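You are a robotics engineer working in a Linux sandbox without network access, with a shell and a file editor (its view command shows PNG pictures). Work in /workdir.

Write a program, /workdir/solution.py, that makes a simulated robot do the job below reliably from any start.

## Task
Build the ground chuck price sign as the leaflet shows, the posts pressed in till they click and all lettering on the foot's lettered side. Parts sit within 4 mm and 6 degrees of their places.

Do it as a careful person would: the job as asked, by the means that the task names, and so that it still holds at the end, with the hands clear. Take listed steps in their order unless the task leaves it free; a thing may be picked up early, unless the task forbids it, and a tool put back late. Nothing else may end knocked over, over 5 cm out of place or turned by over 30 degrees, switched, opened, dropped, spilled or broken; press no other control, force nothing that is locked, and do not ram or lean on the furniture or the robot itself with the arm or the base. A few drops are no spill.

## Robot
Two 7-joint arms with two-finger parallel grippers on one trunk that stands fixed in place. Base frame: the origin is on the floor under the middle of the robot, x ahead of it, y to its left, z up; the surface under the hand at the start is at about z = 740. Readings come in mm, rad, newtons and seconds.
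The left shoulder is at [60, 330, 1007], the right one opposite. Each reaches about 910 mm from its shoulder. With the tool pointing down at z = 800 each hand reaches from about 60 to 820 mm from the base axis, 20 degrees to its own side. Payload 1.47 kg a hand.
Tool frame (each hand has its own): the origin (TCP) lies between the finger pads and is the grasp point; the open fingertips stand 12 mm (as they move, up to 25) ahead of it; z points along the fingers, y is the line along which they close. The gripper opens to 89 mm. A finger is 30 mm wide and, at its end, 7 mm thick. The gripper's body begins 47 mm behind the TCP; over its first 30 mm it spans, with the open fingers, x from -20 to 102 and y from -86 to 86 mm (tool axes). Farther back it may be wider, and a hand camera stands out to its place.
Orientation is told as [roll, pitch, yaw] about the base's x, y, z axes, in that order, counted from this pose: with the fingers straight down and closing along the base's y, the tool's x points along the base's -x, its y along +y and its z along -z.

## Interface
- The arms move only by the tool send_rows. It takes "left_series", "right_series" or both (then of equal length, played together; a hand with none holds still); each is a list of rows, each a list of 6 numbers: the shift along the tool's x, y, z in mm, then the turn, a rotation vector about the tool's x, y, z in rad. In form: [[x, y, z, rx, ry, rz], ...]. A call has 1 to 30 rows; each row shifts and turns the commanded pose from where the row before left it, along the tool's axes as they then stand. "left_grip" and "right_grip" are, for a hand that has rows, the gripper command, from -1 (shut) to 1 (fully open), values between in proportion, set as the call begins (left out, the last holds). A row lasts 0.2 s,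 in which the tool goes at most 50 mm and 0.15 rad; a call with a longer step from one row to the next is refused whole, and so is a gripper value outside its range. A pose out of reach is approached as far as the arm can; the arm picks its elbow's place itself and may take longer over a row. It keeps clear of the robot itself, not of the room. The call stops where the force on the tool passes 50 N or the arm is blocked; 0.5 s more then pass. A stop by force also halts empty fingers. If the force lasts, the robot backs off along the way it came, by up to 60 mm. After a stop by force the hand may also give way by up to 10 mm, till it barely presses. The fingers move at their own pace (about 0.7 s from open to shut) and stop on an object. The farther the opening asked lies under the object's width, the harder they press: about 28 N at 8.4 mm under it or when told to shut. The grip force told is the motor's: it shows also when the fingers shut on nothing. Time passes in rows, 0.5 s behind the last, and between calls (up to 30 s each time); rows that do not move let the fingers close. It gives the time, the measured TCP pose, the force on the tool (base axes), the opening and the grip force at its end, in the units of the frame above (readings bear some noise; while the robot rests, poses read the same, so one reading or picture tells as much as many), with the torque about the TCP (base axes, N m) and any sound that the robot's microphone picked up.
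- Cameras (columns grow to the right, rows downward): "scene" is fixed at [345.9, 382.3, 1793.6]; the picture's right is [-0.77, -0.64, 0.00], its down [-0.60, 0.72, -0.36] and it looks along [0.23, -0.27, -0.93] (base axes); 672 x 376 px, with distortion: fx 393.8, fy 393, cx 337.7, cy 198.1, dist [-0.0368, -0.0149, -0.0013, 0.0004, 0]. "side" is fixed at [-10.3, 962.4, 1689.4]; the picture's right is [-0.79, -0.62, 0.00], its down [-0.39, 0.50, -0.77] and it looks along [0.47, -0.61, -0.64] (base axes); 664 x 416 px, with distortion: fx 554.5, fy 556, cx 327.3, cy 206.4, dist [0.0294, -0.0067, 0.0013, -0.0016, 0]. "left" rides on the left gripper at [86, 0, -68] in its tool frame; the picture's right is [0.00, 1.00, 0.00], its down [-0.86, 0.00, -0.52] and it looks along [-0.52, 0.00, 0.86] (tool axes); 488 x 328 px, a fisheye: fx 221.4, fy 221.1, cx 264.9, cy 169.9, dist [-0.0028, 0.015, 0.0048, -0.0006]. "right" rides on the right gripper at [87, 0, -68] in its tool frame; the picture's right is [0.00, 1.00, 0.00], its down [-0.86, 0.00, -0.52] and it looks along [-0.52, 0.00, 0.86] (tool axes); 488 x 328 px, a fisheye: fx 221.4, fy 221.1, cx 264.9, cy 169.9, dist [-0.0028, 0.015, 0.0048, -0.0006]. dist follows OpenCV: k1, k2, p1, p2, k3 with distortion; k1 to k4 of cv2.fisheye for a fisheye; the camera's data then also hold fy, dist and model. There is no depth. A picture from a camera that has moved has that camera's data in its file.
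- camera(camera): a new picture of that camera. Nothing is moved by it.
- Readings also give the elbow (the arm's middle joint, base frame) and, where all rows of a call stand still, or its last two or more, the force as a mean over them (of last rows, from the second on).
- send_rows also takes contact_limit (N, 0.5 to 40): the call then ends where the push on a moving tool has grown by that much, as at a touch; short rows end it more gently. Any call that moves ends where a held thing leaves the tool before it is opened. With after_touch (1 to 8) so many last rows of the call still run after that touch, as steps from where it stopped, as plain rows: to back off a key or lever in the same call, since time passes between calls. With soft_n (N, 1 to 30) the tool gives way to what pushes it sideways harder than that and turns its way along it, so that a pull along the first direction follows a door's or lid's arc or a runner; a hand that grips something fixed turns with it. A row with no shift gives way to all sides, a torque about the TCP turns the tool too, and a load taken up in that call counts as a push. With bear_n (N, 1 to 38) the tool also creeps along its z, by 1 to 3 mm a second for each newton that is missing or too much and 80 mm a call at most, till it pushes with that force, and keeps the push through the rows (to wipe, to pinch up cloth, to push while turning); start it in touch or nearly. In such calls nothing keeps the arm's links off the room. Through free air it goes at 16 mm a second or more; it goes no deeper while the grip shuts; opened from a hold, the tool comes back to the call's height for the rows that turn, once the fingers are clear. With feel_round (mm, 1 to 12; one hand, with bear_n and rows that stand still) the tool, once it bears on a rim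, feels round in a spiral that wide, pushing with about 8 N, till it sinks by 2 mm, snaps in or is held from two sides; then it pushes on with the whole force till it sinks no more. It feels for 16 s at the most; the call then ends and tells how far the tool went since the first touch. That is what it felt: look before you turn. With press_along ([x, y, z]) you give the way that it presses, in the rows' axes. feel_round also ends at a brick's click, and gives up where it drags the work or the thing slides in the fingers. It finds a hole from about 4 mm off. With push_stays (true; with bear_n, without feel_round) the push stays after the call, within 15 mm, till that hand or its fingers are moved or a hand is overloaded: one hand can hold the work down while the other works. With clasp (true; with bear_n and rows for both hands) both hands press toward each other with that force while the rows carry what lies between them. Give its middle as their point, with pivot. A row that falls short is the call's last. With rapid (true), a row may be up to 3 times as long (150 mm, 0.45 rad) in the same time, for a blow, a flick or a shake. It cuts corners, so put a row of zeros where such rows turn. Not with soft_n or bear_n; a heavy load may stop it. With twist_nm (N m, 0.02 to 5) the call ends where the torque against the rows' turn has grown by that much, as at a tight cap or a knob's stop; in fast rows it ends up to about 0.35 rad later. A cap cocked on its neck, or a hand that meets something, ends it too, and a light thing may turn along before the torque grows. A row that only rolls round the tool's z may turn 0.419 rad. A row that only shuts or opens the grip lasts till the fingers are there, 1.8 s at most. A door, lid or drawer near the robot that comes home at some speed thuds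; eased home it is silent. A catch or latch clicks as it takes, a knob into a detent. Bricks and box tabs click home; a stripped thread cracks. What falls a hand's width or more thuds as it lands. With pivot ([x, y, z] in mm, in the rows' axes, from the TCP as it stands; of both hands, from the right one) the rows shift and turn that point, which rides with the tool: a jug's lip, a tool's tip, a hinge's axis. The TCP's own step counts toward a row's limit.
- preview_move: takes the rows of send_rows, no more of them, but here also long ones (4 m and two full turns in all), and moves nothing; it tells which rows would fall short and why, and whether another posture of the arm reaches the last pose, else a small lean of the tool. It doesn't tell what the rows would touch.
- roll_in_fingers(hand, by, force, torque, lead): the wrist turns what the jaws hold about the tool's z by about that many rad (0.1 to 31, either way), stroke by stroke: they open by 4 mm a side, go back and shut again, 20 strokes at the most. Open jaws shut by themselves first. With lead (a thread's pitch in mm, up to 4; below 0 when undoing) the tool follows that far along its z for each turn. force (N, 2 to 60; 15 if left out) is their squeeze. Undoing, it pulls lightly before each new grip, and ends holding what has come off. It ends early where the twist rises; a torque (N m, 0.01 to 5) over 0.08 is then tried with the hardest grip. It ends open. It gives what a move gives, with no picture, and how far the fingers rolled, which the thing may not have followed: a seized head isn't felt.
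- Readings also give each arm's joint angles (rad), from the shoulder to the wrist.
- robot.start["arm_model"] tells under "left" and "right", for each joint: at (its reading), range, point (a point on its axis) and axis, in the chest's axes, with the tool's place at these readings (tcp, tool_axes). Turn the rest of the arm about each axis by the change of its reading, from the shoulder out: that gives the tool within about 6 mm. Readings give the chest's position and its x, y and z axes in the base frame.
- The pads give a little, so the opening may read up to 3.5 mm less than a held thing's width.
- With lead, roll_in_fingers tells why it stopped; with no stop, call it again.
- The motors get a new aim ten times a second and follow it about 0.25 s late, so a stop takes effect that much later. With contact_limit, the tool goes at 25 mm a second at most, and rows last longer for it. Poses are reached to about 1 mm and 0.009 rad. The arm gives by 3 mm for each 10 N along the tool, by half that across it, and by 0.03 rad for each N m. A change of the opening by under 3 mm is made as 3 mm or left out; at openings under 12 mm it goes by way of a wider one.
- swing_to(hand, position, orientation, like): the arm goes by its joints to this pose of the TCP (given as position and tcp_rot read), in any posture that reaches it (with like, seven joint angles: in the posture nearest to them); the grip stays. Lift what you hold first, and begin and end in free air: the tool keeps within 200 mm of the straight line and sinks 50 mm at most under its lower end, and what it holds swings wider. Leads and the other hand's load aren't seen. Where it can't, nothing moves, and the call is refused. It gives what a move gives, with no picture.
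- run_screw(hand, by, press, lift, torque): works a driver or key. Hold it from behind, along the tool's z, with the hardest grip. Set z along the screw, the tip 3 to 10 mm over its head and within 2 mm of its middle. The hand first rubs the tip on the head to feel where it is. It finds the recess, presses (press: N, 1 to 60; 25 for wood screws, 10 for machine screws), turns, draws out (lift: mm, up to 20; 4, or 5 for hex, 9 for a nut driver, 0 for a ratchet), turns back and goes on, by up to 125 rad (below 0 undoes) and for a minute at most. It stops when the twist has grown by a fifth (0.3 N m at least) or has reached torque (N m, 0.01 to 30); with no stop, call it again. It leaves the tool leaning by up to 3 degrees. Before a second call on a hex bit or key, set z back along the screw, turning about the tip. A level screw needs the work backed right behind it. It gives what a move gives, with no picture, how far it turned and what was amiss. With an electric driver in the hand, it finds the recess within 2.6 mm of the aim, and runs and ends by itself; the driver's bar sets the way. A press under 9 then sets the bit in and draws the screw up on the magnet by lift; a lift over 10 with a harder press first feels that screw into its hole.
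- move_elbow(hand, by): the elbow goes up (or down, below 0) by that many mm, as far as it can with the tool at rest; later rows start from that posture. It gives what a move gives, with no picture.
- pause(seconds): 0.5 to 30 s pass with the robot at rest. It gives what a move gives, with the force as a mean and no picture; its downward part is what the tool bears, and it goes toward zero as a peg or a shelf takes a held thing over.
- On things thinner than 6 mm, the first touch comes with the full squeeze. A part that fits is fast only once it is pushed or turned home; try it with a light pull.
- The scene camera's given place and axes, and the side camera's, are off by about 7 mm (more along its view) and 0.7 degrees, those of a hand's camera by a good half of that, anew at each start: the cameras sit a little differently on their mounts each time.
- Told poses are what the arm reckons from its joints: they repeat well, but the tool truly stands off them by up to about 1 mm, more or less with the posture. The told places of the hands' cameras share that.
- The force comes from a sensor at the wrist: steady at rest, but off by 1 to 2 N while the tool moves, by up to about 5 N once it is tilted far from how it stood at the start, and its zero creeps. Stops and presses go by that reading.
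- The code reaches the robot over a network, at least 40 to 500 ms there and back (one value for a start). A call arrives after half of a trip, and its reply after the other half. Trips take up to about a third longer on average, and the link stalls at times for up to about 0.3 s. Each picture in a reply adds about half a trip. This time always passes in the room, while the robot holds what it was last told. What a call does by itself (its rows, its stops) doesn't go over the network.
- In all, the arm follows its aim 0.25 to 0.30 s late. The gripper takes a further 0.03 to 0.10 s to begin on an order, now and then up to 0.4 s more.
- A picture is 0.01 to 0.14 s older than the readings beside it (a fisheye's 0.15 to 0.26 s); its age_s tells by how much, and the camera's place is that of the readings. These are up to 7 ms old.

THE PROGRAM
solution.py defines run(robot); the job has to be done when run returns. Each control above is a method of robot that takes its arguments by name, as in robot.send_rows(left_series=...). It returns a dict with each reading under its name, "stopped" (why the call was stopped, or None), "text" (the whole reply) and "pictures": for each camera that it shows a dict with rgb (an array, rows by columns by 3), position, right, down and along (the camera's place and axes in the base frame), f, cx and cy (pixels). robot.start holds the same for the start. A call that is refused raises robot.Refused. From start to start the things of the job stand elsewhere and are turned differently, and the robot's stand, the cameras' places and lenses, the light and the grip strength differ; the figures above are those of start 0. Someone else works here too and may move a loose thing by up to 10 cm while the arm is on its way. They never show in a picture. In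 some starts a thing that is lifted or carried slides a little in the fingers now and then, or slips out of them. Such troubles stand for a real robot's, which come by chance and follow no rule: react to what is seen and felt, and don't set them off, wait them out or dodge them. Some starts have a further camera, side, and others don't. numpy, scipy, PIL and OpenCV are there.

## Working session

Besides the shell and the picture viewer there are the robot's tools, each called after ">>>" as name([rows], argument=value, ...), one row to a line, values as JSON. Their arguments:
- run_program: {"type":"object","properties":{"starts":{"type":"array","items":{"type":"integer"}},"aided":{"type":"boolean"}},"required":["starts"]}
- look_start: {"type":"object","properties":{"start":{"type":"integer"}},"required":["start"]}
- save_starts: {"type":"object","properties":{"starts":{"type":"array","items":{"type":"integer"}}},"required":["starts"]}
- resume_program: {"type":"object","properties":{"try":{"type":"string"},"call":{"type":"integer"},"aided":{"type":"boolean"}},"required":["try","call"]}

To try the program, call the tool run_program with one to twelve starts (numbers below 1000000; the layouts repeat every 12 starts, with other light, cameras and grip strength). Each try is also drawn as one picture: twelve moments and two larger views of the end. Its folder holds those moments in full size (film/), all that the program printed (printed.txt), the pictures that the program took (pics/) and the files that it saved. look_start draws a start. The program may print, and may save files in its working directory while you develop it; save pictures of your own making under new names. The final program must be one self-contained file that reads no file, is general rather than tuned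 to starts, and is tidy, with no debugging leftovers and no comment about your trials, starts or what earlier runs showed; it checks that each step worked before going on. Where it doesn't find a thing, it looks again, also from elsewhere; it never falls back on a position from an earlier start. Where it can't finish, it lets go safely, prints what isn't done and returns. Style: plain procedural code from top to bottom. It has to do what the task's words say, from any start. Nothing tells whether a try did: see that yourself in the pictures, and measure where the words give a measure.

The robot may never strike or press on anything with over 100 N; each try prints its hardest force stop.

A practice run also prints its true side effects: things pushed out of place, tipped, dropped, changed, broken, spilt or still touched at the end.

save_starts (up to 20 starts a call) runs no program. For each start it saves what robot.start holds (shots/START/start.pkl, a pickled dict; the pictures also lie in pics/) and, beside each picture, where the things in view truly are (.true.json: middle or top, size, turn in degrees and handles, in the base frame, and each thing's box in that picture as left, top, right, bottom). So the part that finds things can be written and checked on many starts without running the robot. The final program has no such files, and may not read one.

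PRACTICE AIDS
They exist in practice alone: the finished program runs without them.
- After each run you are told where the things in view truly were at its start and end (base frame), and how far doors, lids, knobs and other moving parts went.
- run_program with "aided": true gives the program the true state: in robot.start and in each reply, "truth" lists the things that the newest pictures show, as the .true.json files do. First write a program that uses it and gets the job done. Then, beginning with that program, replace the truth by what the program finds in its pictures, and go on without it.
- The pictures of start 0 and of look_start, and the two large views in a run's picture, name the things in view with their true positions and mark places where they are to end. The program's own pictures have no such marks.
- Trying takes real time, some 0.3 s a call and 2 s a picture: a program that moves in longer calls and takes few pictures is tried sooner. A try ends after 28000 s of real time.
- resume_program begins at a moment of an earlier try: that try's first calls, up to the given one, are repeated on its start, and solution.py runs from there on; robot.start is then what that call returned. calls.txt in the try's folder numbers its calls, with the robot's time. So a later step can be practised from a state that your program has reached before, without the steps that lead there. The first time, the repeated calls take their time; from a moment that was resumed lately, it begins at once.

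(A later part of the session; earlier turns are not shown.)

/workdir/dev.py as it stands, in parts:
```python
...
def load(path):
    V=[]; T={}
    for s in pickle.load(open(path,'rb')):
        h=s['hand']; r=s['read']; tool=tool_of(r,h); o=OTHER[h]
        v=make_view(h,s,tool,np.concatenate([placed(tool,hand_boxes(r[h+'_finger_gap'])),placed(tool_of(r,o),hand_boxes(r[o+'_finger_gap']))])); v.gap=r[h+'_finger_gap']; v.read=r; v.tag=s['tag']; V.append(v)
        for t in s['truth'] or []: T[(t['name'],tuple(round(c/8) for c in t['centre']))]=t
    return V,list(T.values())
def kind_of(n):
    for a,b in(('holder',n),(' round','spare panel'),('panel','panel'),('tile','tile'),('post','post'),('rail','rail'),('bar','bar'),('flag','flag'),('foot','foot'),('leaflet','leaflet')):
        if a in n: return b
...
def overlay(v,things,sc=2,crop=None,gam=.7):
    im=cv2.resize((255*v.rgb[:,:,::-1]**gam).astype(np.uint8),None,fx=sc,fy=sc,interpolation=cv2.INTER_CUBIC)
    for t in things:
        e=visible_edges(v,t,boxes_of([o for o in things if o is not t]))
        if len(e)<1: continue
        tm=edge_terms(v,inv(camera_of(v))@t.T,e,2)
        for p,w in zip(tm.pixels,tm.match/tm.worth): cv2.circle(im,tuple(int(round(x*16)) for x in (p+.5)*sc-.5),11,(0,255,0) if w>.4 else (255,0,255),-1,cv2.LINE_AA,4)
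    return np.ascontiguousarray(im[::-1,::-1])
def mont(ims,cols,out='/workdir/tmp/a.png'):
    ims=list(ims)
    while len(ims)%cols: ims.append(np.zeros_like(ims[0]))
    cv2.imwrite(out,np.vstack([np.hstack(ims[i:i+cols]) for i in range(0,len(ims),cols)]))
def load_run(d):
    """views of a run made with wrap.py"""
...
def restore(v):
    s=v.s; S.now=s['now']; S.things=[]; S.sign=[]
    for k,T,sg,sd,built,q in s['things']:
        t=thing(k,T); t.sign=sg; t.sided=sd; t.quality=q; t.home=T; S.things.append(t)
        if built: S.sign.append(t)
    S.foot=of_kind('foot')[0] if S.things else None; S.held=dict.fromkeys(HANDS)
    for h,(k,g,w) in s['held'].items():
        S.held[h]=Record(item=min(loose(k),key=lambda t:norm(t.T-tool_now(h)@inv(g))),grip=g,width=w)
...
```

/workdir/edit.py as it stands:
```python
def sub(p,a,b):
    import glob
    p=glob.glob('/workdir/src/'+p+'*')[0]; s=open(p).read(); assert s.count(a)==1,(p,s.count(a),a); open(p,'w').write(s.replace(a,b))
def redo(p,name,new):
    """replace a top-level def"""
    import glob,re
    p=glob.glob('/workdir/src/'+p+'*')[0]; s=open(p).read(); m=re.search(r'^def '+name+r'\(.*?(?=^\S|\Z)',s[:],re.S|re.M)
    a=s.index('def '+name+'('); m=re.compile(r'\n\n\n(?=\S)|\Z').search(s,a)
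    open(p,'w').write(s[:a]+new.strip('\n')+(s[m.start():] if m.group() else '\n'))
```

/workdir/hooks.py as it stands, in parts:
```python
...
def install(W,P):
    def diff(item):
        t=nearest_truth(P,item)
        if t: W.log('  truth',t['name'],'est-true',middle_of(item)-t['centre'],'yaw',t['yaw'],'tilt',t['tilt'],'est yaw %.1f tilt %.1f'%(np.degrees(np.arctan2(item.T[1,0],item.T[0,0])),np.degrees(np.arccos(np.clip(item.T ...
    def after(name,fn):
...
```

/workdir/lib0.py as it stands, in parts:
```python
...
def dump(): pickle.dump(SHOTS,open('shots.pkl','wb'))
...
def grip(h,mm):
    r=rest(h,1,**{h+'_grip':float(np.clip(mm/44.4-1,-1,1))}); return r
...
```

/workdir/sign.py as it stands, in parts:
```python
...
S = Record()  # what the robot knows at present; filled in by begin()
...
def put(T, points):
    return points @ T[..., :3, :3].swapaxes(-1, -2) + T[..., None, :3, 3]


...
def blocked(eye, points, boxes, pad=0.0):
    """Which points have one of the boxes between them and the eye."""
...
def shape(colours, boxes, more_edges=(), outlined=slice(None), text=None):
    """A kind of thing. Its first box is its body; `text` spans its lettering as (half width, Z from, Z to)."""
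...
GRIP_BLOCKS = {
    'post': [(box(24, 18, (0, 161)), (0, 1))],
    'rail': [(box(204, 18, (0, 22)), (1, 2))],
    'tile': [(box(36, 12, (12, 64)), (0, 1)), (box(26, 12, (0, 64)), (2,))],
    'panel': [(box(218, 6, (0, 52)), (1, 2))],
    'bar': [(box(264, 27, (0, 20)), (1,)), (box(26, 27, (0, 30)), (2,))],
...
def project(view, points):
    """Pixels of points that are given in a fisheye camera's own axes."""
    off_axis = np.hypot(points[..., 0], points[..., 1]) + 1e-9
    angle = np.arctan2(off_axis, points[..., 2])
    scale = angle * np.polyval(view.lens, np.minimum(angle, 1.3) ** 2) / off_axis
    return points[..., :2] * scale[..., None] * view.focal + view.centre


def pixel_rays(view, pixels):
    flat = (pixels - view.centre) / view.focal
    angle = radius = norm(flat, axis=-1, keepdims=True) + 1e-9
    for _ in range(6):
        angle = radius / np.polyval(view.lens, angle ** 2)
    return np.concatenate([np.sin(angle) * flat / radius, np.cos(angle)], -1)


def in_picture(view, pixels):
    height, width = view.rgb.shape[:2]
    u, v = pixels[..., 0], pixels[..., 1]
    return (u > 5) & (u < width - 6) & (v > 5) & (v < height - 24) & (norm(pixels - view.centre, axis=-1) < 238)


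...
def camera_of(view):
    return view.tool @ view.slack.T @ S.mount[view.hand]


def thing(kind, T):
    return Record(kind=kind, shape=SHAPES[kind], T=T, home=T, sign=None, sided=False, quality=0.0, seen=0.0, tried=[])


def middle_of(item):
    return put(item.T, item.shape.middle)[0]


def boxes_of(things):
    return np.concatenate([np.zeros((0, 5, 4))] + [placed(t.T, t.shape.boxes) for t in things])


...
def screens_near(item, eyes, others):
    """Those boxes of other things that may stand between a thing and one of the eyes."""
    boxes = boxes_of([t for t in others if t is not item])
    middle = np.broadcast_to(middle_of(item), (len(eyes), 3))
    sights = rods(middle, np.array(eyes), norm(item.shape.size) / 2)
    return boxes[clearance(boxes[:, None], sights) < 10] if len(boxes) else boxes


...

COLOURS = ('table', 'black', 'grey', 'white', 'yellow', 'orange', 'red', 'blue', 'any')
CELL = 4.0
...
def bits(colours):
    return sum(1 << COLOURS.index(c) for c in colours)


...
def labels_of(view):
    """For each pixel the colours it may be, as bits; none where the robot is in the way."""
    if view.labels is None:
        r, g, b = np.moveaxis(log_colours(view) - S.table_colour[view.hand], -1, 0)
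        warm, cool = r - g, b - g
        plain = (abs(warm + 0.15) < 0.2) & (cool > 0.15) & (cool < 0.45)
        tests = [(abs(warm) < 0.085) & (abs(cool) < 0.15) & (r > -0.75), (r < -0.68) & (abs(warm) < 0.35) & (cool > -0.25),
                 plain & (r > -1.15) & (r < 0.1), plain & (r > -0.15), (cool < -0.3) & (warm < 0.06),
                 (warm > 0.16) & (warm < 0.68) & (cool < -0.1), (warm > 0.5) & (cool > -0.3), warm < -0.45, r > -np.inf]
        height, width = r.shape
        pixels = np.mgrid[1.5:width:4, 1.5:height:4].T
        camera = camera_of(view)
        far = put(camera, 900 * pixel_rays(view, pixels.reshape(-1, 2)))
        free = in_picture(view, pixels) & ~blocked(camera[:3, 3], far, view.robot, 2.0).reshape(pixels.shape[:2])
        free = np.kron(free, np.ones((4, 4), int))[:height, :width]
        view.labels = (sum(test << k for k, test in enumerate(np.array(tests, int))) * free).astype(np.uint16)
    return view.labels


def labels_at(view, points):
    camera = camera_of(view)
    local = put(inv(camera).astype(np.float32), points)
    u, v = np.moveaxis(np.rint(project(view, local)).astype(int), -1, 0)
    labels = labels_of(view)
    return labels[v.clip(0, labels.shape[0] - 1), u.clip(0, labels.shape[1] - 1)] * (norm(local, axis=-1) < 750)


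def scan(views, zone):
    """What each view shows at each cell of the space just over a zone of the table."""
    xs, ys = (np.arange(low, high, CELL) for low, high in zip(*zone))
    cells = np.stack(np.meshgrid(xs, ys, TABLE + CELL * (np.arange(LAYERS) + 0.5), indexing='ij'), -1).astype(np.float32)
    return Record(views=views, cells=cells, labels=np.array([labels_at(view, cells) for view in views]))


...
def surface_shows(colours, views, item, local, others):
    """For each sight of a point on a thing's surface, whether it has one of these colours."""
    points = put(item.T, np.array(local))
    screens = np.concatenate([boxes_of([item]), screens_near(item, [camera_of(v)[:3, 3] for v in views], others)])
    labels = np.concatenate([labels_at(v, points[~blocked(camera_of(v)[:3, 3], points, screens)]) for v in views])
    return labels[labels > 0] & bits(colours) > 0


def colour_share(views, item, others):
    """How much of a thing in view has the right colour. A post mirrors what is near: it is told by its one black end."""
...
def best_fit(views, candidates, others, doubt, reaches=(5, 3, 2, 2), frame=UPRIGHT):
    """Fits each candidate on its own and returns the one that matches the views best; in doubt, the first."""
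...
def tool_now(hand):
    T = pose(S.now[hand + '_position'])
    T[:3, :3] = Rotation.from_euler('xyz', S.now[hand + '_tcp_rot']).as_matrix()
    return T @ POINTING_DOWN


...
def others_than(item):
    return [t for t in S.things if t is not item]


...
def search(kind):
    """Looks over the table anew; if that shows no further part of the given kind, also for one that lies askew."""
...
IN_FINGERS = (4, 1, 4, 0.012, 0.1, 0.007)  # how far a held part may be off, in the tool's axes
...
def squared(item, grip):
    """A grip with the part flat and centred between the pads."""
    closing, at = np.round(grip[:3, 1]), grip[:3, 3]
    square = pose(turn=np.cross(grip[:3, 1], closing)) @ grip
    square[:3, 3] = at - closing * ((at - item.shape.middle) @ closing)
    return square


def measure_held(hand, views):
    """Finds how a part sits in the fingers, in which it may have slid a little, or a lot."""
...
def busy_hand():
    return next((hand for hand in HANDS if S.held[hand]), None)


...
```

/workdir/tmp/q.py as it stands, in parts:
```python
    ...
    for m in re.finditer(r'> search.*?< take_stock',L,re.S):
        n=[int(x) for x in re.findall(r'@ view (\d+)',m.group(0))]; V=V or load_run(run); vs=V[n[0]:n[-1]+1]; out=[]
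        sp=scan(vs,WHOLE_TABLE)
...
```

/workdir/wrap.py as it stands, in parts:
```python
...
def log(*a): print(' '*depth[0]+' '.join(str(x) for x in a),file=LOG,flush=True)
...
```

```bash
cd /workdir && W=170 ./lg 017_start40 413 421;  W=170 ./lg 017_start40 425 451 | grep -v swing; cat > tmp/l40.py <<'E'
from dev import *
V=load_run('017_start40')
for i in range(len(V)):
    if V[i].s['call']>330: break
print(i)
restore(V[i])
for t in S.things:
    if middle_of(t)[1]>100: print(t.kind, middle_of(t), np.degrees(np.arctan2(t.T[1,0],t.T[0,0])))
for t in V[i].s['truth']: print(t['name'],t['centre'],t['yaw'],t['tilt'])
E
./py tmp/l40.py
```

```text
> pick_up <rail [766.32 266.39 749.] q0.48> {cost=11.46 hand=left width=22.00 spare=7}
 # 363 send_ l [754.4 318.5 859.8] F [0.1 -0.2 0.] gap 28.9 n1 
 # 364 swing l [766.2 333.3 839.4] F [-0.2 -0.3 0.1] gap 28.9 dq0.02 
 @ view 73 left call 366
 # 367 send_ l [765.8 331.5 840.8] F [0.2 -0.4 0.1] gap 28.9 n1 
 # 368 send_ l [767. 331.7 787.] F [-0.2 -0.4 1.2] gap 28.9 n15 contact_limit=6 stopped in row 14 (left hand): the force on the tool changed by as much as was asked; the 
 # 369 send_ l [765.2 330.7 786.9] F [-0.1 -0.3 0.6] gap 28.9 n1 
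 # 370 send_ l [766. 331.2 856.7] F [0.2 -0.6 0.2] gap 28.9 n2 
< pick_up SETBACK the left hand missed the rail
 @ view 74 left call 378
 @ view 75 left call 383
 < settle 0.51 <rail [766.42 266.47 749.] q0.51> cpu0.6
 ink rail [None, '0.016 d0.92 s1.00'] None
< examine None <rail [766.42 266.47 749.] q0.51> cpu1.0
 truth price rail est-true [-0.58 -0.53 -0.] yaw -90.0 tilt 90 est yaw -90.0 tilt 90.0
< plan_pick {cost=11.80 hand=left width=22.00 spare=7} <rail [766.42 266.47 749.] q0.51> cpu0.3
> pick_up <rail [766.42 266.47 749.] q0.51> {cost=11.80 hand=left width=22.00 spare=7}
 # 384 send_ l [756.8 316.6 860.3] F [0.1 -0.4 -0.1] gap 28.9 n1 
 @ view 76 left call 391
 # 392 send_ l [766.5 333. 839.2] F [0.1 -0.1 -0.1] gap 28.9 n1 
 # 393 send_ l [766.8 333.1 786.5] F [0.1 0.1 0.5] gap 28.9 n14 contact_limit=6 stopped in row 13 (left hand): the force on the tool changed by as much as was asked; the 
 # 394 send_ l [766.4 333.1 786.5] F [0.1 -0.3 0.6] gap 28.9 n1 
 # 395 send_ l [765.5 333.1 855.8] F [0.2 -0.3 -0.8] gap 28.9 n2 
< pick_up SETBACK the left hand missed the rail
69
leaflet [889.93 242.03 872.85] -91.52908738218343
panel [582.94 281.44 774.  ] 92.66783516214396
panel holder [582.94 281.44 748.  ] 92.66783516214396
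spare panel [507.18 329.31 774.  ] 89.9341988992529
panel holder [507.18 329.31 748.  ] 89.9341988992529
bar [728.78 312.06 755.  ] 87.886508657154
post [607.06 114.25 834.5 ] 90.06607344386713
rail [757.17 247.62 749.  ] -90.09664578578462
price rail [760.0, 249.0, 749.0] -90.0 90
dollar tile [426.0, -289.0, 746.0] 7.0 90
figure three tile [588.0, -310.0, 772.0] 51.0 0
point tile [566.0, -520.0, 746.0] 126.0 90
figure nine tile [849.0, -278.0, 746.0] -128.0 90
figure eight tile [330.0, -70.0, 746.0] -44.0 90
ground chuck panel [583.0, 282.0, 774.0] -87.0 0
cross bar [731.0, 313.0, 755.0] -91.0 0
offer flag [724.0, 78.0, 777.0] -112.0 0
grooved post [608.0, 115.0, 835.0] -90.0 0
grooved post [608.0, -115.0, 835.0] -90.0 0
leaflet [890.0, 244.0, 873.0] -91.0 0
panel holder [583.0, 282.0, 748.0] -87.0 0
flag holder [724.0, 78.0, 750.0] -112.0 0
ground round panel [508.0, 330.0, 774.0] -90.0 0
panel holder [508.0, 330.0, 748.0] -90.0 0
```

```bash
cd /workdir && for r in runs/01[567]_*; do grep -n -A1 -E "< measure_held 0\.([0-3]|4[0-5])" $r/log.txt | grep -v '^--' | paste - - | sed -E "s/  +/ /g; s/cpu[0-9.]+//" | cut -c1-150 | sed "s|^|${r#runs/} |" ; done | grep -v -E "post|rail|bar" | head -30; for r in runs/01[567]_*; do echo ${r#runs/} $(grep -c "INJECT" $r/log.txt) $(grep -E "SETBACK" $r/log.txt | sed -E 's/.*< //; s/ SETBACK the/:/; s/ (of the|hand)//g' | sort | uniq -c | sort -rn | head -5 | tr -s ' ' | tr '\n' ';') | cut -c1-260; done
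```

```text
015_start28 1291: < measure_held 0.40 	1292- truth point tile est-true [ 0.06 -1.53 4.83] yaw 6.0 tilt 176 est yaw 6.2 tilt 173.6
015_start28 1301: < measure_held 0.45 	1302- truth point tile est-true [ 5.67 -16.03 -8.76] yaw 22.0 tilt 177 est yaw 22.0 tilt 171.5
015_start29 607: < measure_held 0.36 	608- truth point tile est-true [-0.78 7.99 -1.56] yaw -166.0 tilt 15 est yaw -165.6 tilt 9.6
015_start29 926: < measure_held 0.44 	927- truth ground chuck panel est-true [-0.06 0.29 -1.06] yaw -90.0 tilt 0 est yaw -90.4 tilt 1.2
017_start38 917: < measure_held 0.43 	918- truth dollar tile est-true [ 0.45 -3.61 6.97] yaw 6.0 tilt 172 est yaw 6.3 tilt 165.2
017_start41 623: < measure_held 0.37 	624- truth point tile est-true [ 2.06 -1.93 -8.96] yaw -166.0 tilt 19 est yaw -166.5 tilt 14.3
015_start24 0 1 put_in: post has slid in the fingers;
015_start28 0 3 drag SETBACK no can reach the post; 2 put_in: post has slid in the fingers; 2 put_in: post did not go in; 1 put_in: tile slipped out left; 1 lay_down: tile slipped out right;
015_start29 0 1 put_in: flag has slid in the fingers; 1 pick_up: left missed the tile;
015_start3 0 1 pick_up: left missed the tile; 1 examine: tile has moved;
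016_start30 2 3 pick_up: right missed the tile; 1 put_in: post slipped out right; 1 put_in: panel slipped out left; 1 pick_up: post has moved; 1 examine: tile has moved;
016_start31 2 1 show: flag slipped out right; 1 show: flag slipped out left; 1 put_in: tile has slid in the fingers; 1 put_in: rail slipped out left; 1 put_in: panel has slid in the fingers;
016_start32 2 4 pick_up: left missed the bar; 3 drag SETBACK no can reach the tile; 1 show: flag slipped out left; 1 put_in: bar slipped out left; 1 pick_up: left missed the rail;
016_start33 1 26 pick_up: post has moved; 4 examine: post is not where it was; 2 pick_up: left missed the post; 1 put_in: post slipped out right; 1 check_seat: post is not in its seat;
016_start34 2 2 press_home: post did not click; 1 put_in: tile slipped out right; 1 put_in: rail slipped out left; 1 put_in: rail has slid in the fingers; 1 put_in: post slipped out right;
016_start35 2 2 pick_up: right missed the tile; 1 show: flag slipped out left; 1 put_in: panel slipped out left; 1 examine: flag is not where it was; 1 check_seat: panel is not in its seat;
017_start36 1 2 put_in: post has slid in the fingers; 1 put_in: tile has slid in the fingers; 1 put_in: post slipped out right; 1 pick_up: right missed the tile; 1 examine: tile has moved;
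017_start37 1 3 pick_up: right missed the tile; 2 examine: post is not where it was; 1 put_in: post slipped out right; 1 check_seat: post is not in its seat;
017_start38 2 1 show: flag slipped out left; 1 put_in: post slipped out right; 1 pick_up: right missed the tile; 1 pick_up: rail slipped out left; 1 check_seat: post is not in its seat;
017_start39 1 2 check_seat: panel is not in its seat; 1 put_in: tile has slid in the fingers; 1 put_in: panel slipped out right; 1 put_in: panel slipped out left;
017_start40 1 28 pick_up: left missed the rail; 1 put_in: rail slipped out left; 1 pick_up: post has moved; 1 check_seat: rail is not in its seat;
017_start41 1 2 show: tile slipped out right; 1 lay_down: tile slipped out right;
017_start42 1 2 put_in: post has slid in the fingers; 2 pick_up: right missed the tile; 2 pick_up: left missed the panel; 1 put_in: panel slipped out left; 1 pick_up: panel has moved;
017_start43 1 1 show: flag slipped out left; 1 pick_up: right missed the tile; 1 examine: tile has moved; 1 examine: flag is not where it was;
```

```bash
cd /workdir && cat > tmp/miss.py <<'E'
import glob,re,sys
for d in sorted(sum([glob.glob(f'/workdir/runs/{p}*') for p in sys.argv[1:]],[])):
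    try: L=open(d+'/log.txt').read().split('\n')
    except OSError: continue
    n=0
    for i,l in enumerate(L):
        if 'pick_up SETBACK' in l and 'missed' in l:
            n+=1
            if n>4: continue
            j=max(k for k in range(i) if '> pick_up' in L[k])
            t=max((k for k in range(j) if 'truth' in L[k]))
            B=L[j:i]; c=[x for x in B if 'contact_limit' in x]
            z=lambda x:re.search(r'\[([^\]]*)\]',x).group(1).split()[2]
            gaps=[re.search(r'gap (\S+)',x).group(1) for x in B[B.index(c[-1]):]] if c else ''
            print(d.split('/')[-1],i,re.sub(r' +',' ',re.sub(r'(\d{3})\.\d*',r'\1',L[j][L[j].index('<'):])).replace('cost=','').replace('hand=','').replace('width=','w').replace('spare=','s'),'z',[z(x)+('S' if 'stopped' in x else '') for x in c],gaps[1:2],re.sub(' +',' ',re.search(r'est-true (\[.*\])',L[t]).group(1)))
E
python tmp/miss.py 015 016 017 | grep -v start40 | cut -c1-170
```

```text
015_start29 452 <tile [ 404 -212 746 ] q0.64> {6.41 left w36.00 s14.00} z ['764.9'] ['50.0'] [ 0.33 -0.23 -0. ]
015_start3 450 <tile [422 -86.69 746 ] q0.73> {6.12 left w36.00 s14.00} z ['765.3'] ['0.0'] [-0.24 -0.69 0. ]
016_start30 656 <tile [523 131 746 ] q0.67> {6.68 right w36.00 s7} z ['770.1S'] ['42.7'] [ 0.25 -1.27 -0. ]
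016_start30 692 <tile [523 131 746 ] q0.70> {6.87 right w36.00 s7} z ['770.2S'] ['42.7'] [ 0.03 -1.2 -0. ]
016_start30 730 <tile [482 254 746 ] q0.75> {6.17 right w36.00 s14.00} z ['766.7'] ['0.0'] [ 0.28 -0.88 -0. ]
016_start32 329 <rail rail [670 350 751 ] q0.68> {1.01 left w18.00 s14.00} z ['776.3'] ['0.0'] [-0.61 0.02 -0. ]
016_start32 1234 <bar [700 120 755] q0.50> {6.70 left w30.00 s14.00} z ['784.3S'] ['19.6'] [11.23 1.79 2.24]
016_start32 1268 <bar [705 121 754] q0.51> {9.64 left w30.00 s12} z ['779.9S'] ['41.2'] [0.9 0.2 1.25]
016_start32 1303 <bar [705 121 754 ] q0.55> {9.74 left w30.00 s12} z ['779.8S'] ['41.2'] [0.48 0.56 1.1 ]
016_start33 1164 <post [830 211 758] q0.61> {9.01 left w18.00 s12} z ['787.'] ['0.0'] [222.7 96.22 -76.93]
016_start33 1197 <post [830 211 757 ] q0.60> {9.25 left w18.00 s12} z ['787.6'] ['0.0'] [222.96 96.62 -77.1 ]
016_start35 106 <tile [ 578 -148 746 ] q0.58> {25.66 right w64.00 s12} z ['764.1'] ['67.7'] [-0.42 0.07 -0. ]
016_start35 142 <tile [ 579 -149 746 ] q0.64> {25.67 right w64.00 s12} z ['763.8'] ['54.0'] [ 0.21 -0.49 -0. ]
017_start36 1059 <tile 3 [440 -0.24 745] q0.53> {6.30 right w36.00 s14.00} z ['765.4'] ['0.0'] [-1.21 -1.24 -0.13]
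017_start37 135 <tile [ 887 -245 746 ] q0.62> {27.10 right w64.00 s12} z ['764.5'] ['67.2'] [ 1.01 -0.54 0. ]
017_start37 174 <tile [ 887 -246 746 ] q0.71> {27.21 right w64.00 s12} z ['765.'] ['66.8'] [ 1.44 -1. 0. ]
017_start37 213 <tile [ 887 -246 746 ] q0.69> {27.21 right w64.00 s12} z ['765.2'] ['66.8'] [ 1.36 -1.15 0. ]
017_start38 647 <tile [ 580 -252 746 ] q0.67> {25.21 right w64.00 s12} z ['761.1'] ['67.2'] [ 0.39 -0.4 -0. ]
017_start42 466 <tile [522 131 746 ] q0.69> {6.69 right w36.00 s7} z ['769.7S'] ['43.1'] [-0.33 -1.36 -0. ]
017_start42 503 <tile [522 131 746 ] q0.72> {6.87 right w36.00 s7} z ['769.7S'] ['42.9'] [-0.38 -1.1 -0. ]
017_start42 1068 <panel [610 532 769] q0.56> {0.18 left w6.00 s14.00} z ['801.1S'] ['20.0'] [ 9.63 -0.96 -3.38]
017_start42 1116 <panel panel [601 532 773] q0.93> {0.42 left w6.00 s14.00} z ['821.7S'] ['20.0'] [-0.15 -0.41 0.17]
017_start43 641 <tile [716 -60.57 746 ] q0.63> {5.93 right w36.00 s14.00} z ['764.9'] ['0.0'] [ 0.84 -0.57 -0. ]
```

```bash
cd /workdir && sed -n '1262,1312p' runs/015_start28/log.txt | grep -v "swing" | sed -E 's/  +/ /g' | cut -c1-150; sed -n '600,640p' runs/017_start41/log.txt | grep -v "swing" | sed -E 's/  +/ /g' | cut -c1-150
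```

```text
 ink tile ['0.002 d1.01 s1.00', None] None
< examine None <tile [449.78 204.03 746. ] q0.72> cpu1.0
 truth point tile est-true [-0.22 1.03 -0. ] yaw 169.0 tilt 90 est yaw 169.4 tilt 90.0
> plan_pick <tile [449.78 204.03 746. ] q0.72> .
< plan_pick {cost=7.13 hand=right width=36.00 spare=7} <tile [449.78 204.03 746. ] q0.72> cpu5.5
> pick_up <tile [449.78 204.03 746. ] q0.72> {cost=7.13 hand=right width=36.00 spare=7}
 # 871 send_ r [ 300.1 -559.7 1039.8] F [ 0.4 -0.5 -0.3] gap 43.2 n1 
 @ view 188 right call 879
 # 880 send_ r [447.1 194.8 837.1] F [ 1.1 -0.9 -0.4] gap 43.2 n1 
 # 881 send_ r [447.2 196.3 768. ] F [ 0.6 -0.6 0. ] gap 43.2 n14 contact_limit=6 
 # 882 send_ r [447.2 196.3 768.2] F [ 0.7 -0.8 -0.1] gap 36.0 n1 
 # 883 send_ r [446.4 195.3 837.7] F [ 0.9 -0.4 -0.5] gap 36.0 n14 contact_limit=20 
< pick_up None <tile [448.02 204.06 815.48] q0.72> cpu0.2
> show right
 @ view 189 left call 891
 @ view 190 right call 892
 > measure_held right .
 < measure_held 0.40 cpu0.1
 truth point tile est-true [ 0.06 -1.53 4.83] yaw 6.0 tilt 176 est yaw 6.2 tilt 173.6
 ink tile ['0.176 d1.27 s0.99', '0.078 d1.56 s0.98'] None
< show None cpu0.7
> show right
 @ view 191 left call 896
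 @ view 192 right call 897
 > measure_held right .
 < measure_held 0.45 cpu1.1
 truth point tile est-true [ 5.67 -16.03 -8.76] yaw 22.0 tilt 177 est yaw 22.0 tilt 171.5
 ink tile ['0.147 d1.14 s0.97', '0.172 d1.56 s0.99'] None
< show None cpu1.7
> lay_down right
 # 898 send_ r [427.7 -81.3 898.7] F [-0.2 0.4 5.7] gap 0.0 n30 contact_limit=4 stopped in row 13 (right hand): the held thing left the tool; the comm
< lay_down SETBACK the tile slipped out of the right hand
> get_clear left
< get_clear None cpu0.0
> get_clear right
< get_clear None cpu0.0
> search tile
 # 481 send_ r [ 299.7 -559.7 1039.4] F [ 0.3 0.4 -0.3] gap 50.0 n1 
 @ view 98 right call 490
 # 491 send_ r [464.6 56. 835.3] F [ 0.1 0.3 -0.3] gap 50.0 n1 
 # 492 send_ r [464.7 55.9 765.6] F [0.1 0.3 0. ] gap 50.0 n14 contact_limit=6 
 # 493 send_ r [464.7 55.8 765.7] F [0.1 0.3 0.1] gap 35.9 n1 
 # 494 send_ r [464.6 56.2 836.4] F [ 0.4 0. -0.5] gap 35.9 n15 contact_limit=20 
< pick_up None <tile [457.27 51.87 816.74] q0.73> cpu0.2
> show right
 @ view 99 left call 501
 @ view 100 right call 502
 > measure_held right .
 < measure_held 0.37 cpu1.0
 truth point tile est-true [ 2.06 -1.93 -8.96] yaw -166.0 tilt 19 est yaw -166.5 tilt 14.3
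 ink tile ['0.205 d1.25 s1.00', '0.074 d1.28 s0.96'] None
< show None cpu1.4
> show right
< show SETBACK the tile slipped out of the right hand
> get_clear left
< get_clear None cpu0.0
> get_clear right
< get_clear None cpu0.0
> search tile
 # 506 send_ l [461.7 145.9 968.9] F [ 2.1 -0.8 2.7] gap 88.8 n1 
```

```bash
cd /workdir && cat > tmp/mh.py <<'E'
from dev import *
ims=[]
for run,i in (('015_start28',189),('015_start28',191),('017_start41',99),('017_start38',None),('015_start29',None)):
    V=load_run(run)
    if i is None:
        import re
        L=open(__import__('glob').glob(f'/workdir/runs/{run}*')[0]+'/log.txt').read().split('\n')
        n={'017_start38':917,'015_start29':607}[run]
        i=int([re.search(r'view (\d+)',l).group(1) for l in L[:n] if '@ view' in l][-2])
    restore(V[i]); hand=busy_hand(); held=S.held[hand]; g0=held.grip.copy()
    q=measure_held(hand,V[i:i+2]); item=held.item
    tr=min([t for t in V[i+1].s['truth'] if 'tile' in t['name'] and 'holder' not in t['name']],key=lambda t:norm(t['centre']-middle_of(item)))
    tool=tool_now(hand)
    print(run,i,hand,'q %.2f'%q,'w',held.width,'err in tool',(middle_of(item)-tr['centre'])@tool[:3,:3],'prior err',(put(tool@inv(g0),item.shape.middle)[0]-tr['centre'])@tool[:3,:3],tr['yaw'],tr['tilt'])
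    for v in V[i:i+2]:
        c=project(v,put(inv(camera_of(v)),middle_of(item)))[0]
        im=overlay(v,[item],2.5); h,w=im.shape[:2]; x,y=int(w-c[0]*2.5),int(h-c[1]*2.5)
        im=cv2.copyMakeBorder(im,150,150,150,150,0)[y:y+300,x:x+300]; ims.append(im)
mont(ims[0::2]+ims[1::2],5)
E
./py tmp/mh.py
```

```text
015_start28 189 right q 0.41 w 36.0 err in tool [-4.62 -0.11 -2.05] prior err [1.21 0.41 0.61] 6.0 176
015_start28 191 right q 0.45 w 36.0 err in tool [ 10.71   1.31 -15.59] prior err [-4.81 -0.46 -1.62] 22.0 177
017_start41 99 right q 0.37 w 36.0 err in tool [ 9.39 -0.24 -0.32] prior err [-1.34  0.05 -1.42] -166.0 19
017_start38 139 right q 0.43 w 36.0 err in tool [-5.69 -0.39 -5.41] prior err [-0.34  0.65 -2.41] 6.0 172
015_start29 80 right q 0.38 w 36.0 err in tool [ 0.   -0.83  8.47] prior err [-1.12 -1.36  0.35] -166.0 15
```

View /workdir/tmp/a.png

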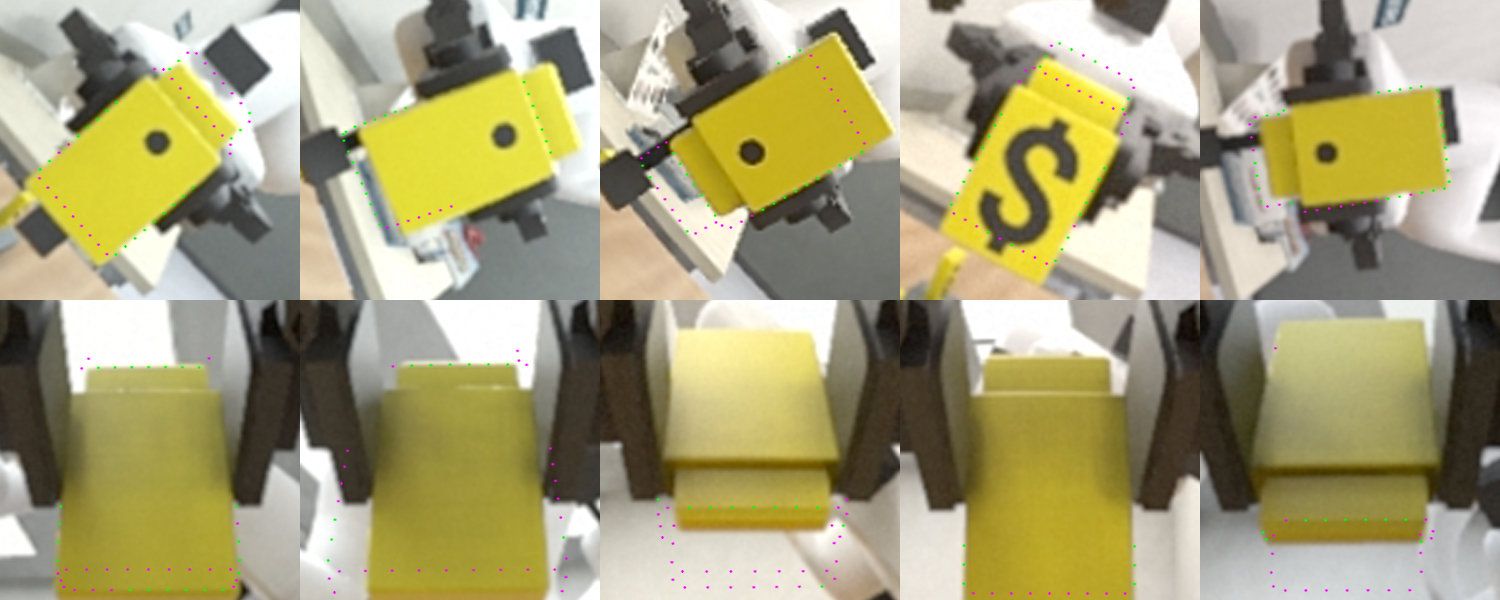

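```bash
cd /workdir && cat > tmp/mh.py <<'E'
from dev import *
ims=[]
for run,i in (('015_start28',189),('017_start41',99),('017_start38',139),('015_start29',80)):
    V=load_run(run)
    restore(V[i]); hand=busy_hand(); held=S.held[hand]; item=held.item; tool=tool_now(hand)
    item.T=tool@inv(squared(item,held.grip))
    tr=min([t for t in V[i+1].s['truth'] if 'tile' in t['name'] and 'holder' not in t['name']],key=lambda t:norm(t['centre']-middle_of(item)))
    print(run,'prior tilt %.1f'%np.degrees(np.arccos(item.T[2,2])),'true',tr['tilt'])
    for vs in (V[i:i+2],V[i:i+1],V[i+1:i+2]):
        t=thing('tile',item.T); best_fit(vs,[t],others_than(item),IN_FINGERS,(8,5,3,2,2),tool)
        print('  ',[v.hand for v in vs],'q%.2f seen %.0f'%(t.quality,t.seen),(middle_of(t)-tr['centre'])@tool[:3,:3],'tilt %.1f'%np.degrees(np.arccos(t.T[2,2])))
    for v in V[i:i+2]:
        c=project(v,put(inv(camera_of(v)),middle_of(item)))[0]
        im=overlay(v,[item],2.5); h,w=im.shape[:2]; x,y=int(w-c[0]*2.5),int(h-c[1]*2.5)
        im=cv2.copyMakeBorder(im,150,150,150,150,0)[y:y+300,x:x+300]; ims.append(im)
mont(ims[0::2]+ims[1::2],4)
E
./py tmp/mh.py
```

```text
015_start28 prior tilt 175.6 true 176
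   ['left', 'right'] q0.17 seen 107 [-0.11 -0.05  1.81] tilt 175.8
   ['left'] q0.25 seen 48 [ 0.37 -0.18 -1.94] tilt 172.1
   ['right'] q0.15 seen 50 [0.8  0.21 1.16] tilt 176.2
017_start41 prior tilt 14.9 true 19
   ['left', 'right'] q0.22 seen 75 [-1.51 -0.22 -0.52] tilt 17.7
   ['left'] q0.23 seen 40 [-1.01  0.4  -2.28] tilt 17.3
   ['right'] q0.22 seen 30 [-2.32 -0.33 -4.28] tilt 9.6
017_start38 prior tilt 175.3 true 172
   ['left', 'right'] q0.33 seen 88 [-0.41 -0.28 -0.13] tilt 172.4
   ['left'] q0.86 seen 55 [ 0.05 -0.45 -2.34] tilt 173.0
   ['right'] q0.30 seen 31 [ 0.09 -0.19 -0.39] tilt 171.3
015_start29 prior tilt 14.9 true 15
   ['left', 'right'] q0.20 seen 65 [-1.13 -0.77  0.28] tilt 17.0
   ['left'] q0.23 seen 36 [-0.77 -0.28 -1.44] tilt 14.1
   ['right'] q0.19 seen 32 [-1.5  -1.12  3.3 ] tilt 21.5
```

View /workdir/tmp/a.png

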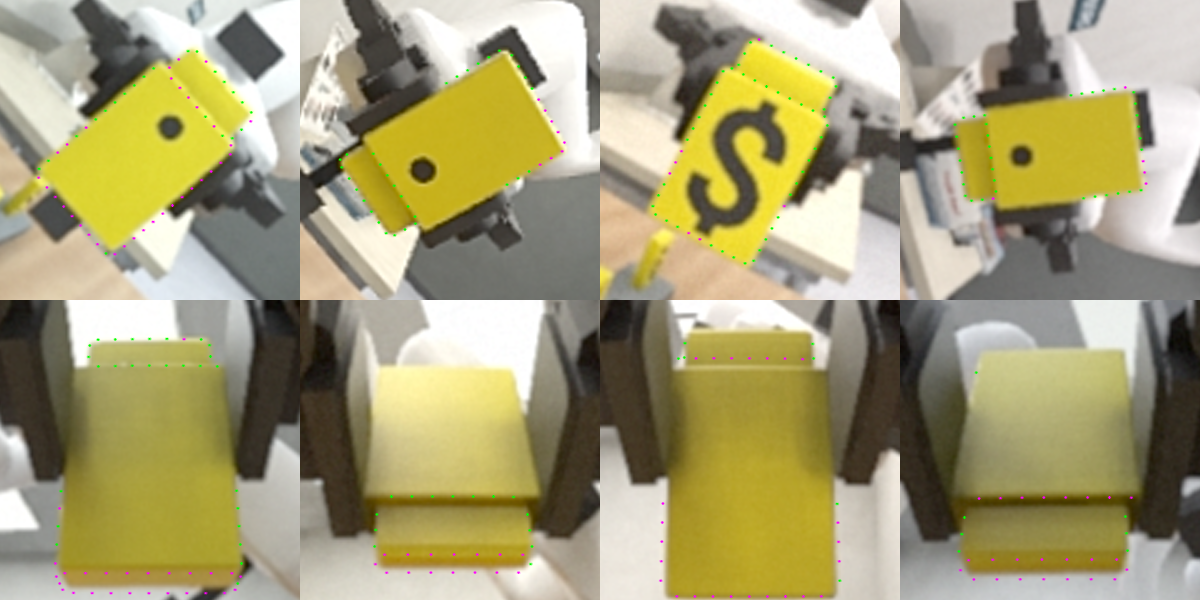

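```bash
cd /workdir && cat > tmp/mh2.py <<'E'
from dev import *
import glob, multiprocessing as mp
def one(d):
    V=load_run(d); out=[]
    for i in range(len(V)-1):
        a,b=V[i],V[i+1]
        if not(a.s['held'] and a.hand=='left' and b.hand=='right' and b.s['call']==a.s['call']+1): continue
        restore(a); hand=busy_hand(); item=S.held[hand].item; tool=tool_now(hand)
        T=[t for t in (b.s['truth'] or [])+(a.s['truth'] or []) if kind_of(t['name'])==item.kind]
        if not T: continue
        q=measure_held(hand,[a,b]); tr=min(T,key=lambda t:norm(t['centre']-middle_of(item)))
        out.append((d.split('/')[-1],i,item.kind,q,norm(middle_of(item)-tr['centre'])))
    return out
if __name__=='__main__':
    R=sum(mp.Pool(2).map(one,sorted(glob.glob('/workdir/runs/01[57]_*'))),[])
    pickle.dump(R,open(f'/workdir/tmp/mh_{sys.argv[1]}.pkl','wb'))
    for k in GRIP_BLOCKS:
        e=np.array([r[3:] for r in R if r[2]==k]); print(k,len(e),'q pct',np.percentile(e[:,0],[0,10,50]),'err pct',np.percentile(e[:,1],[50,90,100]))
    print([(r[0][-2:],r[1],r[2],round(r[3],2),round(r[4],1)) for r in R if r[4]>3])
E
nproc; export OMP_NUM_THREADS=1; time ./py tmp/mh2.py old
```

```text
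2
post 83 q pct [0.45 0.54 0.67] err pct [1.4  2.2  3.87]
rail 22 q pct [0.46 0.49 0.54] err pct [1.1  1.49 1.95]
tile 199 q pct [0.37 0.58 0.7 ] err pct [ 1.05  2.54 18.96]
panel 22 q pct [0.46 0.54 0.59] err pct [0.77 1.13 1.95]
bar 18 q pct [0.4  0.44 0.51] err pct [1.57 2.17 4.14]
flag 28 q pct [0.54 0.69 0.79] err pct [0.8  1.45 1.64]
[('28', 189, 'tile', np.float64(0.41), np.float64(5.1)), ('28', 191, 'tile', np.float64(0.45), np.float64(19.0)), ('29', 80, 'tile', np.float64(0.38), np.float64(8.5)), ('36', 59, 'post', np.float64(0.59), np.float64(3.9)), ('36', 129, 'tile', np.float64(0.65), np.float64(5.3)), ('36', 131, 'tile', np.float64(0.56), np.float64(6.5)), ('36', 201, 'bar', np.float64(0.48), np.float64(4.1)), ('38', 139, 'tile', np.float64(0.43), np.float64(7.9)), ('41', 40, 'post', np.float64(0.69), np.float64(3.1)), ('41', 86, 'tile', np.float64(0.57), np.float64(3.1)), ('41', 99, 'tile', np.float64(0.37), np.float64(9.4)), ('41', 120, 'tile', np.float64(0.63), np.float64(4.4)), ('42', 104, 'tile', np.float64(0.79), np.float64(3.0)), ('43', 64, 'tile', np.float64(0.62), np.float64(3.2)), ('43', 99, 'tile', np.float64(0.68), np.float64(9.5))]
real	0m40.067s
user	1m0.648s
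sys	0m8.026s
```

```bash
cd /workdir && cat > tmp/e12.py <<'E'
import sys; sys.path.insert(0,'/workdir')
from edit import *
sub('d_',"'red', 'blue', 'any')","'red', 'blue', 'any', 'no robot')")
sub('d_','"""For each pixel the colours it may be, as bits; none where the robot is in the way."""','"""For each pixel the colours it may be, and whether its line of sight misses the robot, as bits."""')
sub('d_',"""(warm > 0.5) & (cool > -0.3), warm < -0.45, r > -np.inf]
        height, width = r.shape
        pixels = np.mgrid[1.5:width:4, 1.5:height:4].T
        camera = camera_of(view)
        far = put(camera, 900 * pixel_rays(view, pixels.reshape(-1, 2)))
        free = in_picture(view, pixels) & ~blocked(camera[:3, 3], far, view.robot, 2.0).reshape(pixels.shape[:2])
        free = np.kron(free, np.ones((4, 4), int))[:height, :width]
        view.labels = (sum(test << k for k, test in enumerate(np.array(tests, int))) * free).astype(np.uint16)
""","""(warm > 0.5) & (cool > -0.3), warm < -0.45]
        height, width = r.shape
        pixels = np.mgrid[1.5:width:4, 1.5:height:4].T
        camera = camera_of(view)
        far = put(camera, 900 * pixel_rays(view, pixels.reshape(-1, 2)))
        coarse = in_picture(view, pixels), ~blocked(camera[:3, 3], far, view.robot, 2.0).reshape(pixels.shape[:2])
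        inside, no_robot = (np.kron(mask, np.ones((4, 4), int))[:height, :width] for mask in coarse)
        view.labels = (inside * sum(test << k for k, test in enumerate(np.array(tests + [inside, no_robot], int)))).astype(np.uint16)
""")
sub('d_',"""    return Record(views=views, cells=cells, labels=np.array([labels_at(view, cells) for view in views]))""",
"""    labels = np.array([labels_at(view, cells) for view in views])
    return Record(views=views, cells=cells, labels=labels * (labels & bits(['no robot']) > 0))""")
sub('d_',"""    screens = np.concatenate([boxes_of([item]), screens_near(item, [camera_of(v)[:3, 3] for v in views], others)])
    labels = np.concatenate([labels_at(v, points[~blocked(camera_of(v)[:3, 3], points, screens)]) for v in views])
""","""    eyes = [camera_of(view)[:3, 3] for view in views]
    screens = np.concatenate([boxes_of([item]), screens_near(item, eyes, others)])
    labels = np.concatenate([labels_at(view, points[~blocked(eye, points, screens) & ~blocked(eye, points, view.robot, 2.0)])
                             for view, eye in zip(views, eyes)])
""")
E
python tmp/e12.py; export OMP_NUM_THREADS=1; ./py tmp/mh2.py new
```

```text
post 83 q pct [0.37 0.46 0.65] err pct [1.5  2.62 4.16]
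rail 22 q pct [0.48 0.49 0.54] err pct [1.1  1.49 1.95]
tile 199 q pct [0.46 0.6  0.7 ] err pct [1.03 2.04 9.5 ]
panel 22 q pct [0.49 0.56 0.64] err pct [0.77 1.13 1.95]
bar 18 q pct [0.4  0.44 0.51] err pct [1.57 2.17 4.14]
flag 28 q pct [0.61 0.69 0.79] err pct [0.8  1.45 1.64]
[('36', 59, 'post', np.float64(0.59), np.float64(3.9)), ('36', 129, 'tile', np.float64(0.65), np.float64(5.3)), ('36', 131, 'tile', np.float64(0.51), np.float64(5.5)), ('36', 201, 'bar', np.float64(0.48), np.float64(4.1)), ('41', 40, 'post', np.float64(0.64), np.float64(3.1)), ('41', 120, 'tile', np.float64(0.63), np.float64(4.4)), ('42', 30, 'post', np.float64(0.53), np.float64(4.0)), ('42', 32, 'post', np.float64(0.54), np.float64(3.6)), ('42', 34, 'post', np.float64(0.52), np.float64(4.2)), ('42', 36, 'post', np.float64(0.55), np.float64(3.5)), ('42', 104, 'tile', np.float64(0.79), np.float64(3.0)), ('43', 64, 'tile', np.float64(0.62), np.float64(3.2)), ('43', 99, 'tile', np.float64(0.68), np.float64(9.5))]
```

```bash
cd /workdir && cat > tmp/mh.py <<'E'
from dev import *
ims=[]
for a in sys.argv[1:]:
    run,i=a.split(':'); i=int(i); V=load_run(run)
    restore(V[i]); hand=busy_hand(); held=S.held[hand]; g0=held.grip.copy()
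    q=measure_held(hand,V[i:i+2]); item=held.item; tool=tool_now(hand)
    trs=[min([t for t in v.s['truth'] if kind_of(t['name'])==item.kind],key=lambda t:norm(t['centre']-middle_of(item))) for v in V[i:i+2]]
    tr=trs[1]
    print(a,hand,'q %.2f'%q,'share %.2f'%colour_share(V[i:i+2],item,others_than(item)),'w',held.width,'err',(middle_of(item)-tr['centre'])@tool[:3,:3],'prior',(put(tool@inv(g0),item.shape.middle)[0]-tr['centre'])@tool[:3,:3],'moved',np.array(trs[0]['centre'])-tr['centre'])
    for v in V[i:i+2]:
        c=project(v,put(inv(camera_of(v)),middle_of(item)))[0]
        im=overlay(v,[item],2); h,w=im.shape[:2]; x,y=np.clip(int(w-c[0]*2),0,w),np.clip(int(h-c[1]*2),0,h)
        im=cv2.copyMakeBorder(im,150,150,150,150,0)[y:y+300,x:x+300]; ims.append(im)
mont(ims[0::2]+ims[1::2],len(ims)//2)
E
./py tmp/mh.py 017_start43:99 017_start36:129 017_start42:30 017_start41:120
```

```text
017_start43:99 left q 0.68 share 0.96 w 12.0 err [-2.57  0.23  9.15] prior [-0.6   0.74  0.3 ] moved [0. 0. 0.]
017_start36:129 right q 0.65 share 0.74 w 36.0 err [ 1.14  0.26 -5.2 ] prior [-0.66 -0.3   0.11] moved [0. 0. 0.]
017_start42:30 right q 0.53 share 0.86 w 18.0 err [-2.96 -0.2  -2.7 ] prior [-0.36 -0.49 -0.23] moved [0. 0. 0.]
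017_start41:120 right q 0.63 share 0.95 w 36.0 err [ 1.13  0.5  -4.22] prior [-0.33  0.26  0.15] moved [0. 0. 0.]
```

View /workdir/tmp/a.png

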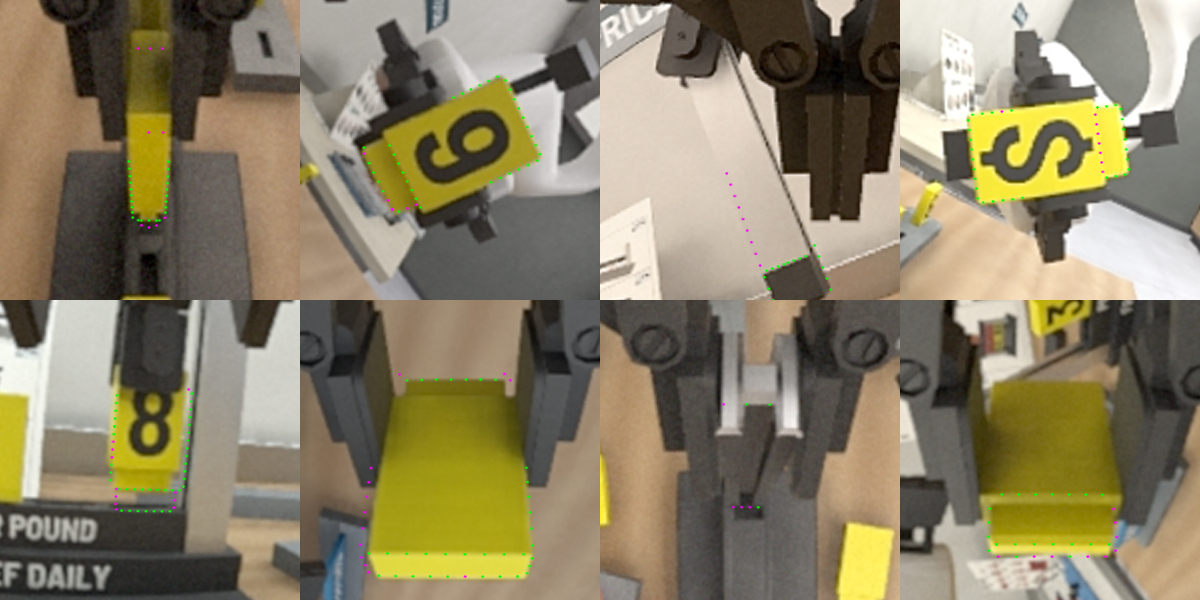

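```bash
cd /workdir && cat > tmp/mh3.py <<'E'
from dev import *
import glob, multiprocessing as mp
def one(d):
    V=load_run(d); out=[]; real=sign.best_fit; last=[]
    def bf(views,c,*a,**k):
        r=real(views,c,*a,**k); last.append(c); return r
    sign.best_fit=bf
    for i in range(len(V)-1):
        a,b=V[i],V[i+1]
        if not(a.s['held'] and a.hand=='left' and b.hand=='right' and b.s['call']==a.s['call']+1): continue
        restore(a); hand=busy_hand(); item=S.held[hand].item
        T=[t for t in (b.s['truth'] or [])+(a.s['truth'] or []) if kind_of(t['name'])==item.kind]
        if not T: continue
        tr=min(T,key=lambda t:norm(t['centre']-middle_of(item)))
        last.clear(); measure_held(hand,[a,b])
        out.append((d.split('/')[-1][-2:],i,item.kind,np.array([(t.quality,t.seen,norm(middle_of(t)-tr['centre']),colour_share([a,b],t,others_than(item))) for t in last[0]])))
    sign.best_fit=real
    return out
if __name__=='__main__':
    R=sum(mp.Pool(2).map(one,sorted(glob.glob('/workdir/runs/01[567]_*'))),[])
    pickle.dump(R,open('/workdir/tmp/mh3.pkl','wb'))
E
OMP_NUM_THREADS=1 ./py tmp/mh3.py; cat > tmp/mh4.py <<'E'
import pickle,numpy as np
R=pickle.load(open('/workdir/tmp/mh3.pkl','rb'))
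for col in (1,0):
  for bias in (1.06,1.12,1.2,1.3,1.45):
    E=[]
    for r,i,k,c in R:
        q=c[:,0].copy()
        if not col: q/=np.minimum(1,0.3+c[:,3])
        q[0]*=bias; E.append(c[np.argmax((q-.25)*(c[:,1]+10)),2])
    E=np.array(E); print(col,bias,len(E),'mean %.2f'%E.mean(),[(E>t).sum() for t in (2,3,5)],[(R[j][0],R[j][1],R[j][2],round(E[j],1)) for j in np.flatnonzero(E>4.5)])
E
python tmp/mh4.py | sed 's/np.float64//g; s/np.int64//g' | cut -c1-260
```

```text
1 1.06 555 mean 1.32 [(77), (17), (3)] [('36', 129, 'tile', (5.3)), ('36', 131, 'tile', (5.5)), ('43', 99, 'tile', (9.5))]
1 1.12 555 mean 1.32 [(76), (17), (2)] [('36', 131, 'tile', (5.5)), ('43', 99, 'tile', (9.5))]
1 1.2 555 mean 1.35 [(77), (18), (2)] [('24', 24, 'post', (19.9)), ('43', 99, 'tile', (9.5))]
1 1.3 555 mean 1.34 [(76), (18), (1)] [('24', 24, 'post', (19.9))]
1 1.45 555 mean 1.39 [(82), (23), (3)] [('24', 24, 'post', (19.9)), ('28', 105, 'post', (16.5)), ('29', 82, 'tile', (8.1))]
0 1.06 555 mean 1.33 [(70), (13), (4)] [('24', 24, 'post', (19.9)), ('36', 129, 'tile', (5.3)), ('36', 131, 'tile', (5.5)), ('43', 99, 'tile', (9.5))]
0 1.12 555 mean 1.32 [(70), (13), (3)] [('24', 24, 'post', (19.9)), ('36', 131, 'tile', (5.5)), ('43', 99, 'tile', (9.5))]
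0 1.2 555 mean 1.36 [(74), (15), (3)] [('24', 24, 'post', (19.9)), ('28', 105, 'post', (16.5)), ('43', 99, 'tile', (9.5))]
0 1.3 555 mean 1.34 [(72), (15), (2)] [('24', 24, 'post', (19.9)), ('28', 105, 'post', (16.5))]
0 1.45 555 mean 1.37 [(77), (19), (3)] [('24', 24, 'post', (19.9)), ('28', 105, 'post', (16.5)), ('29', 82, 'tile', (8.1))]
```

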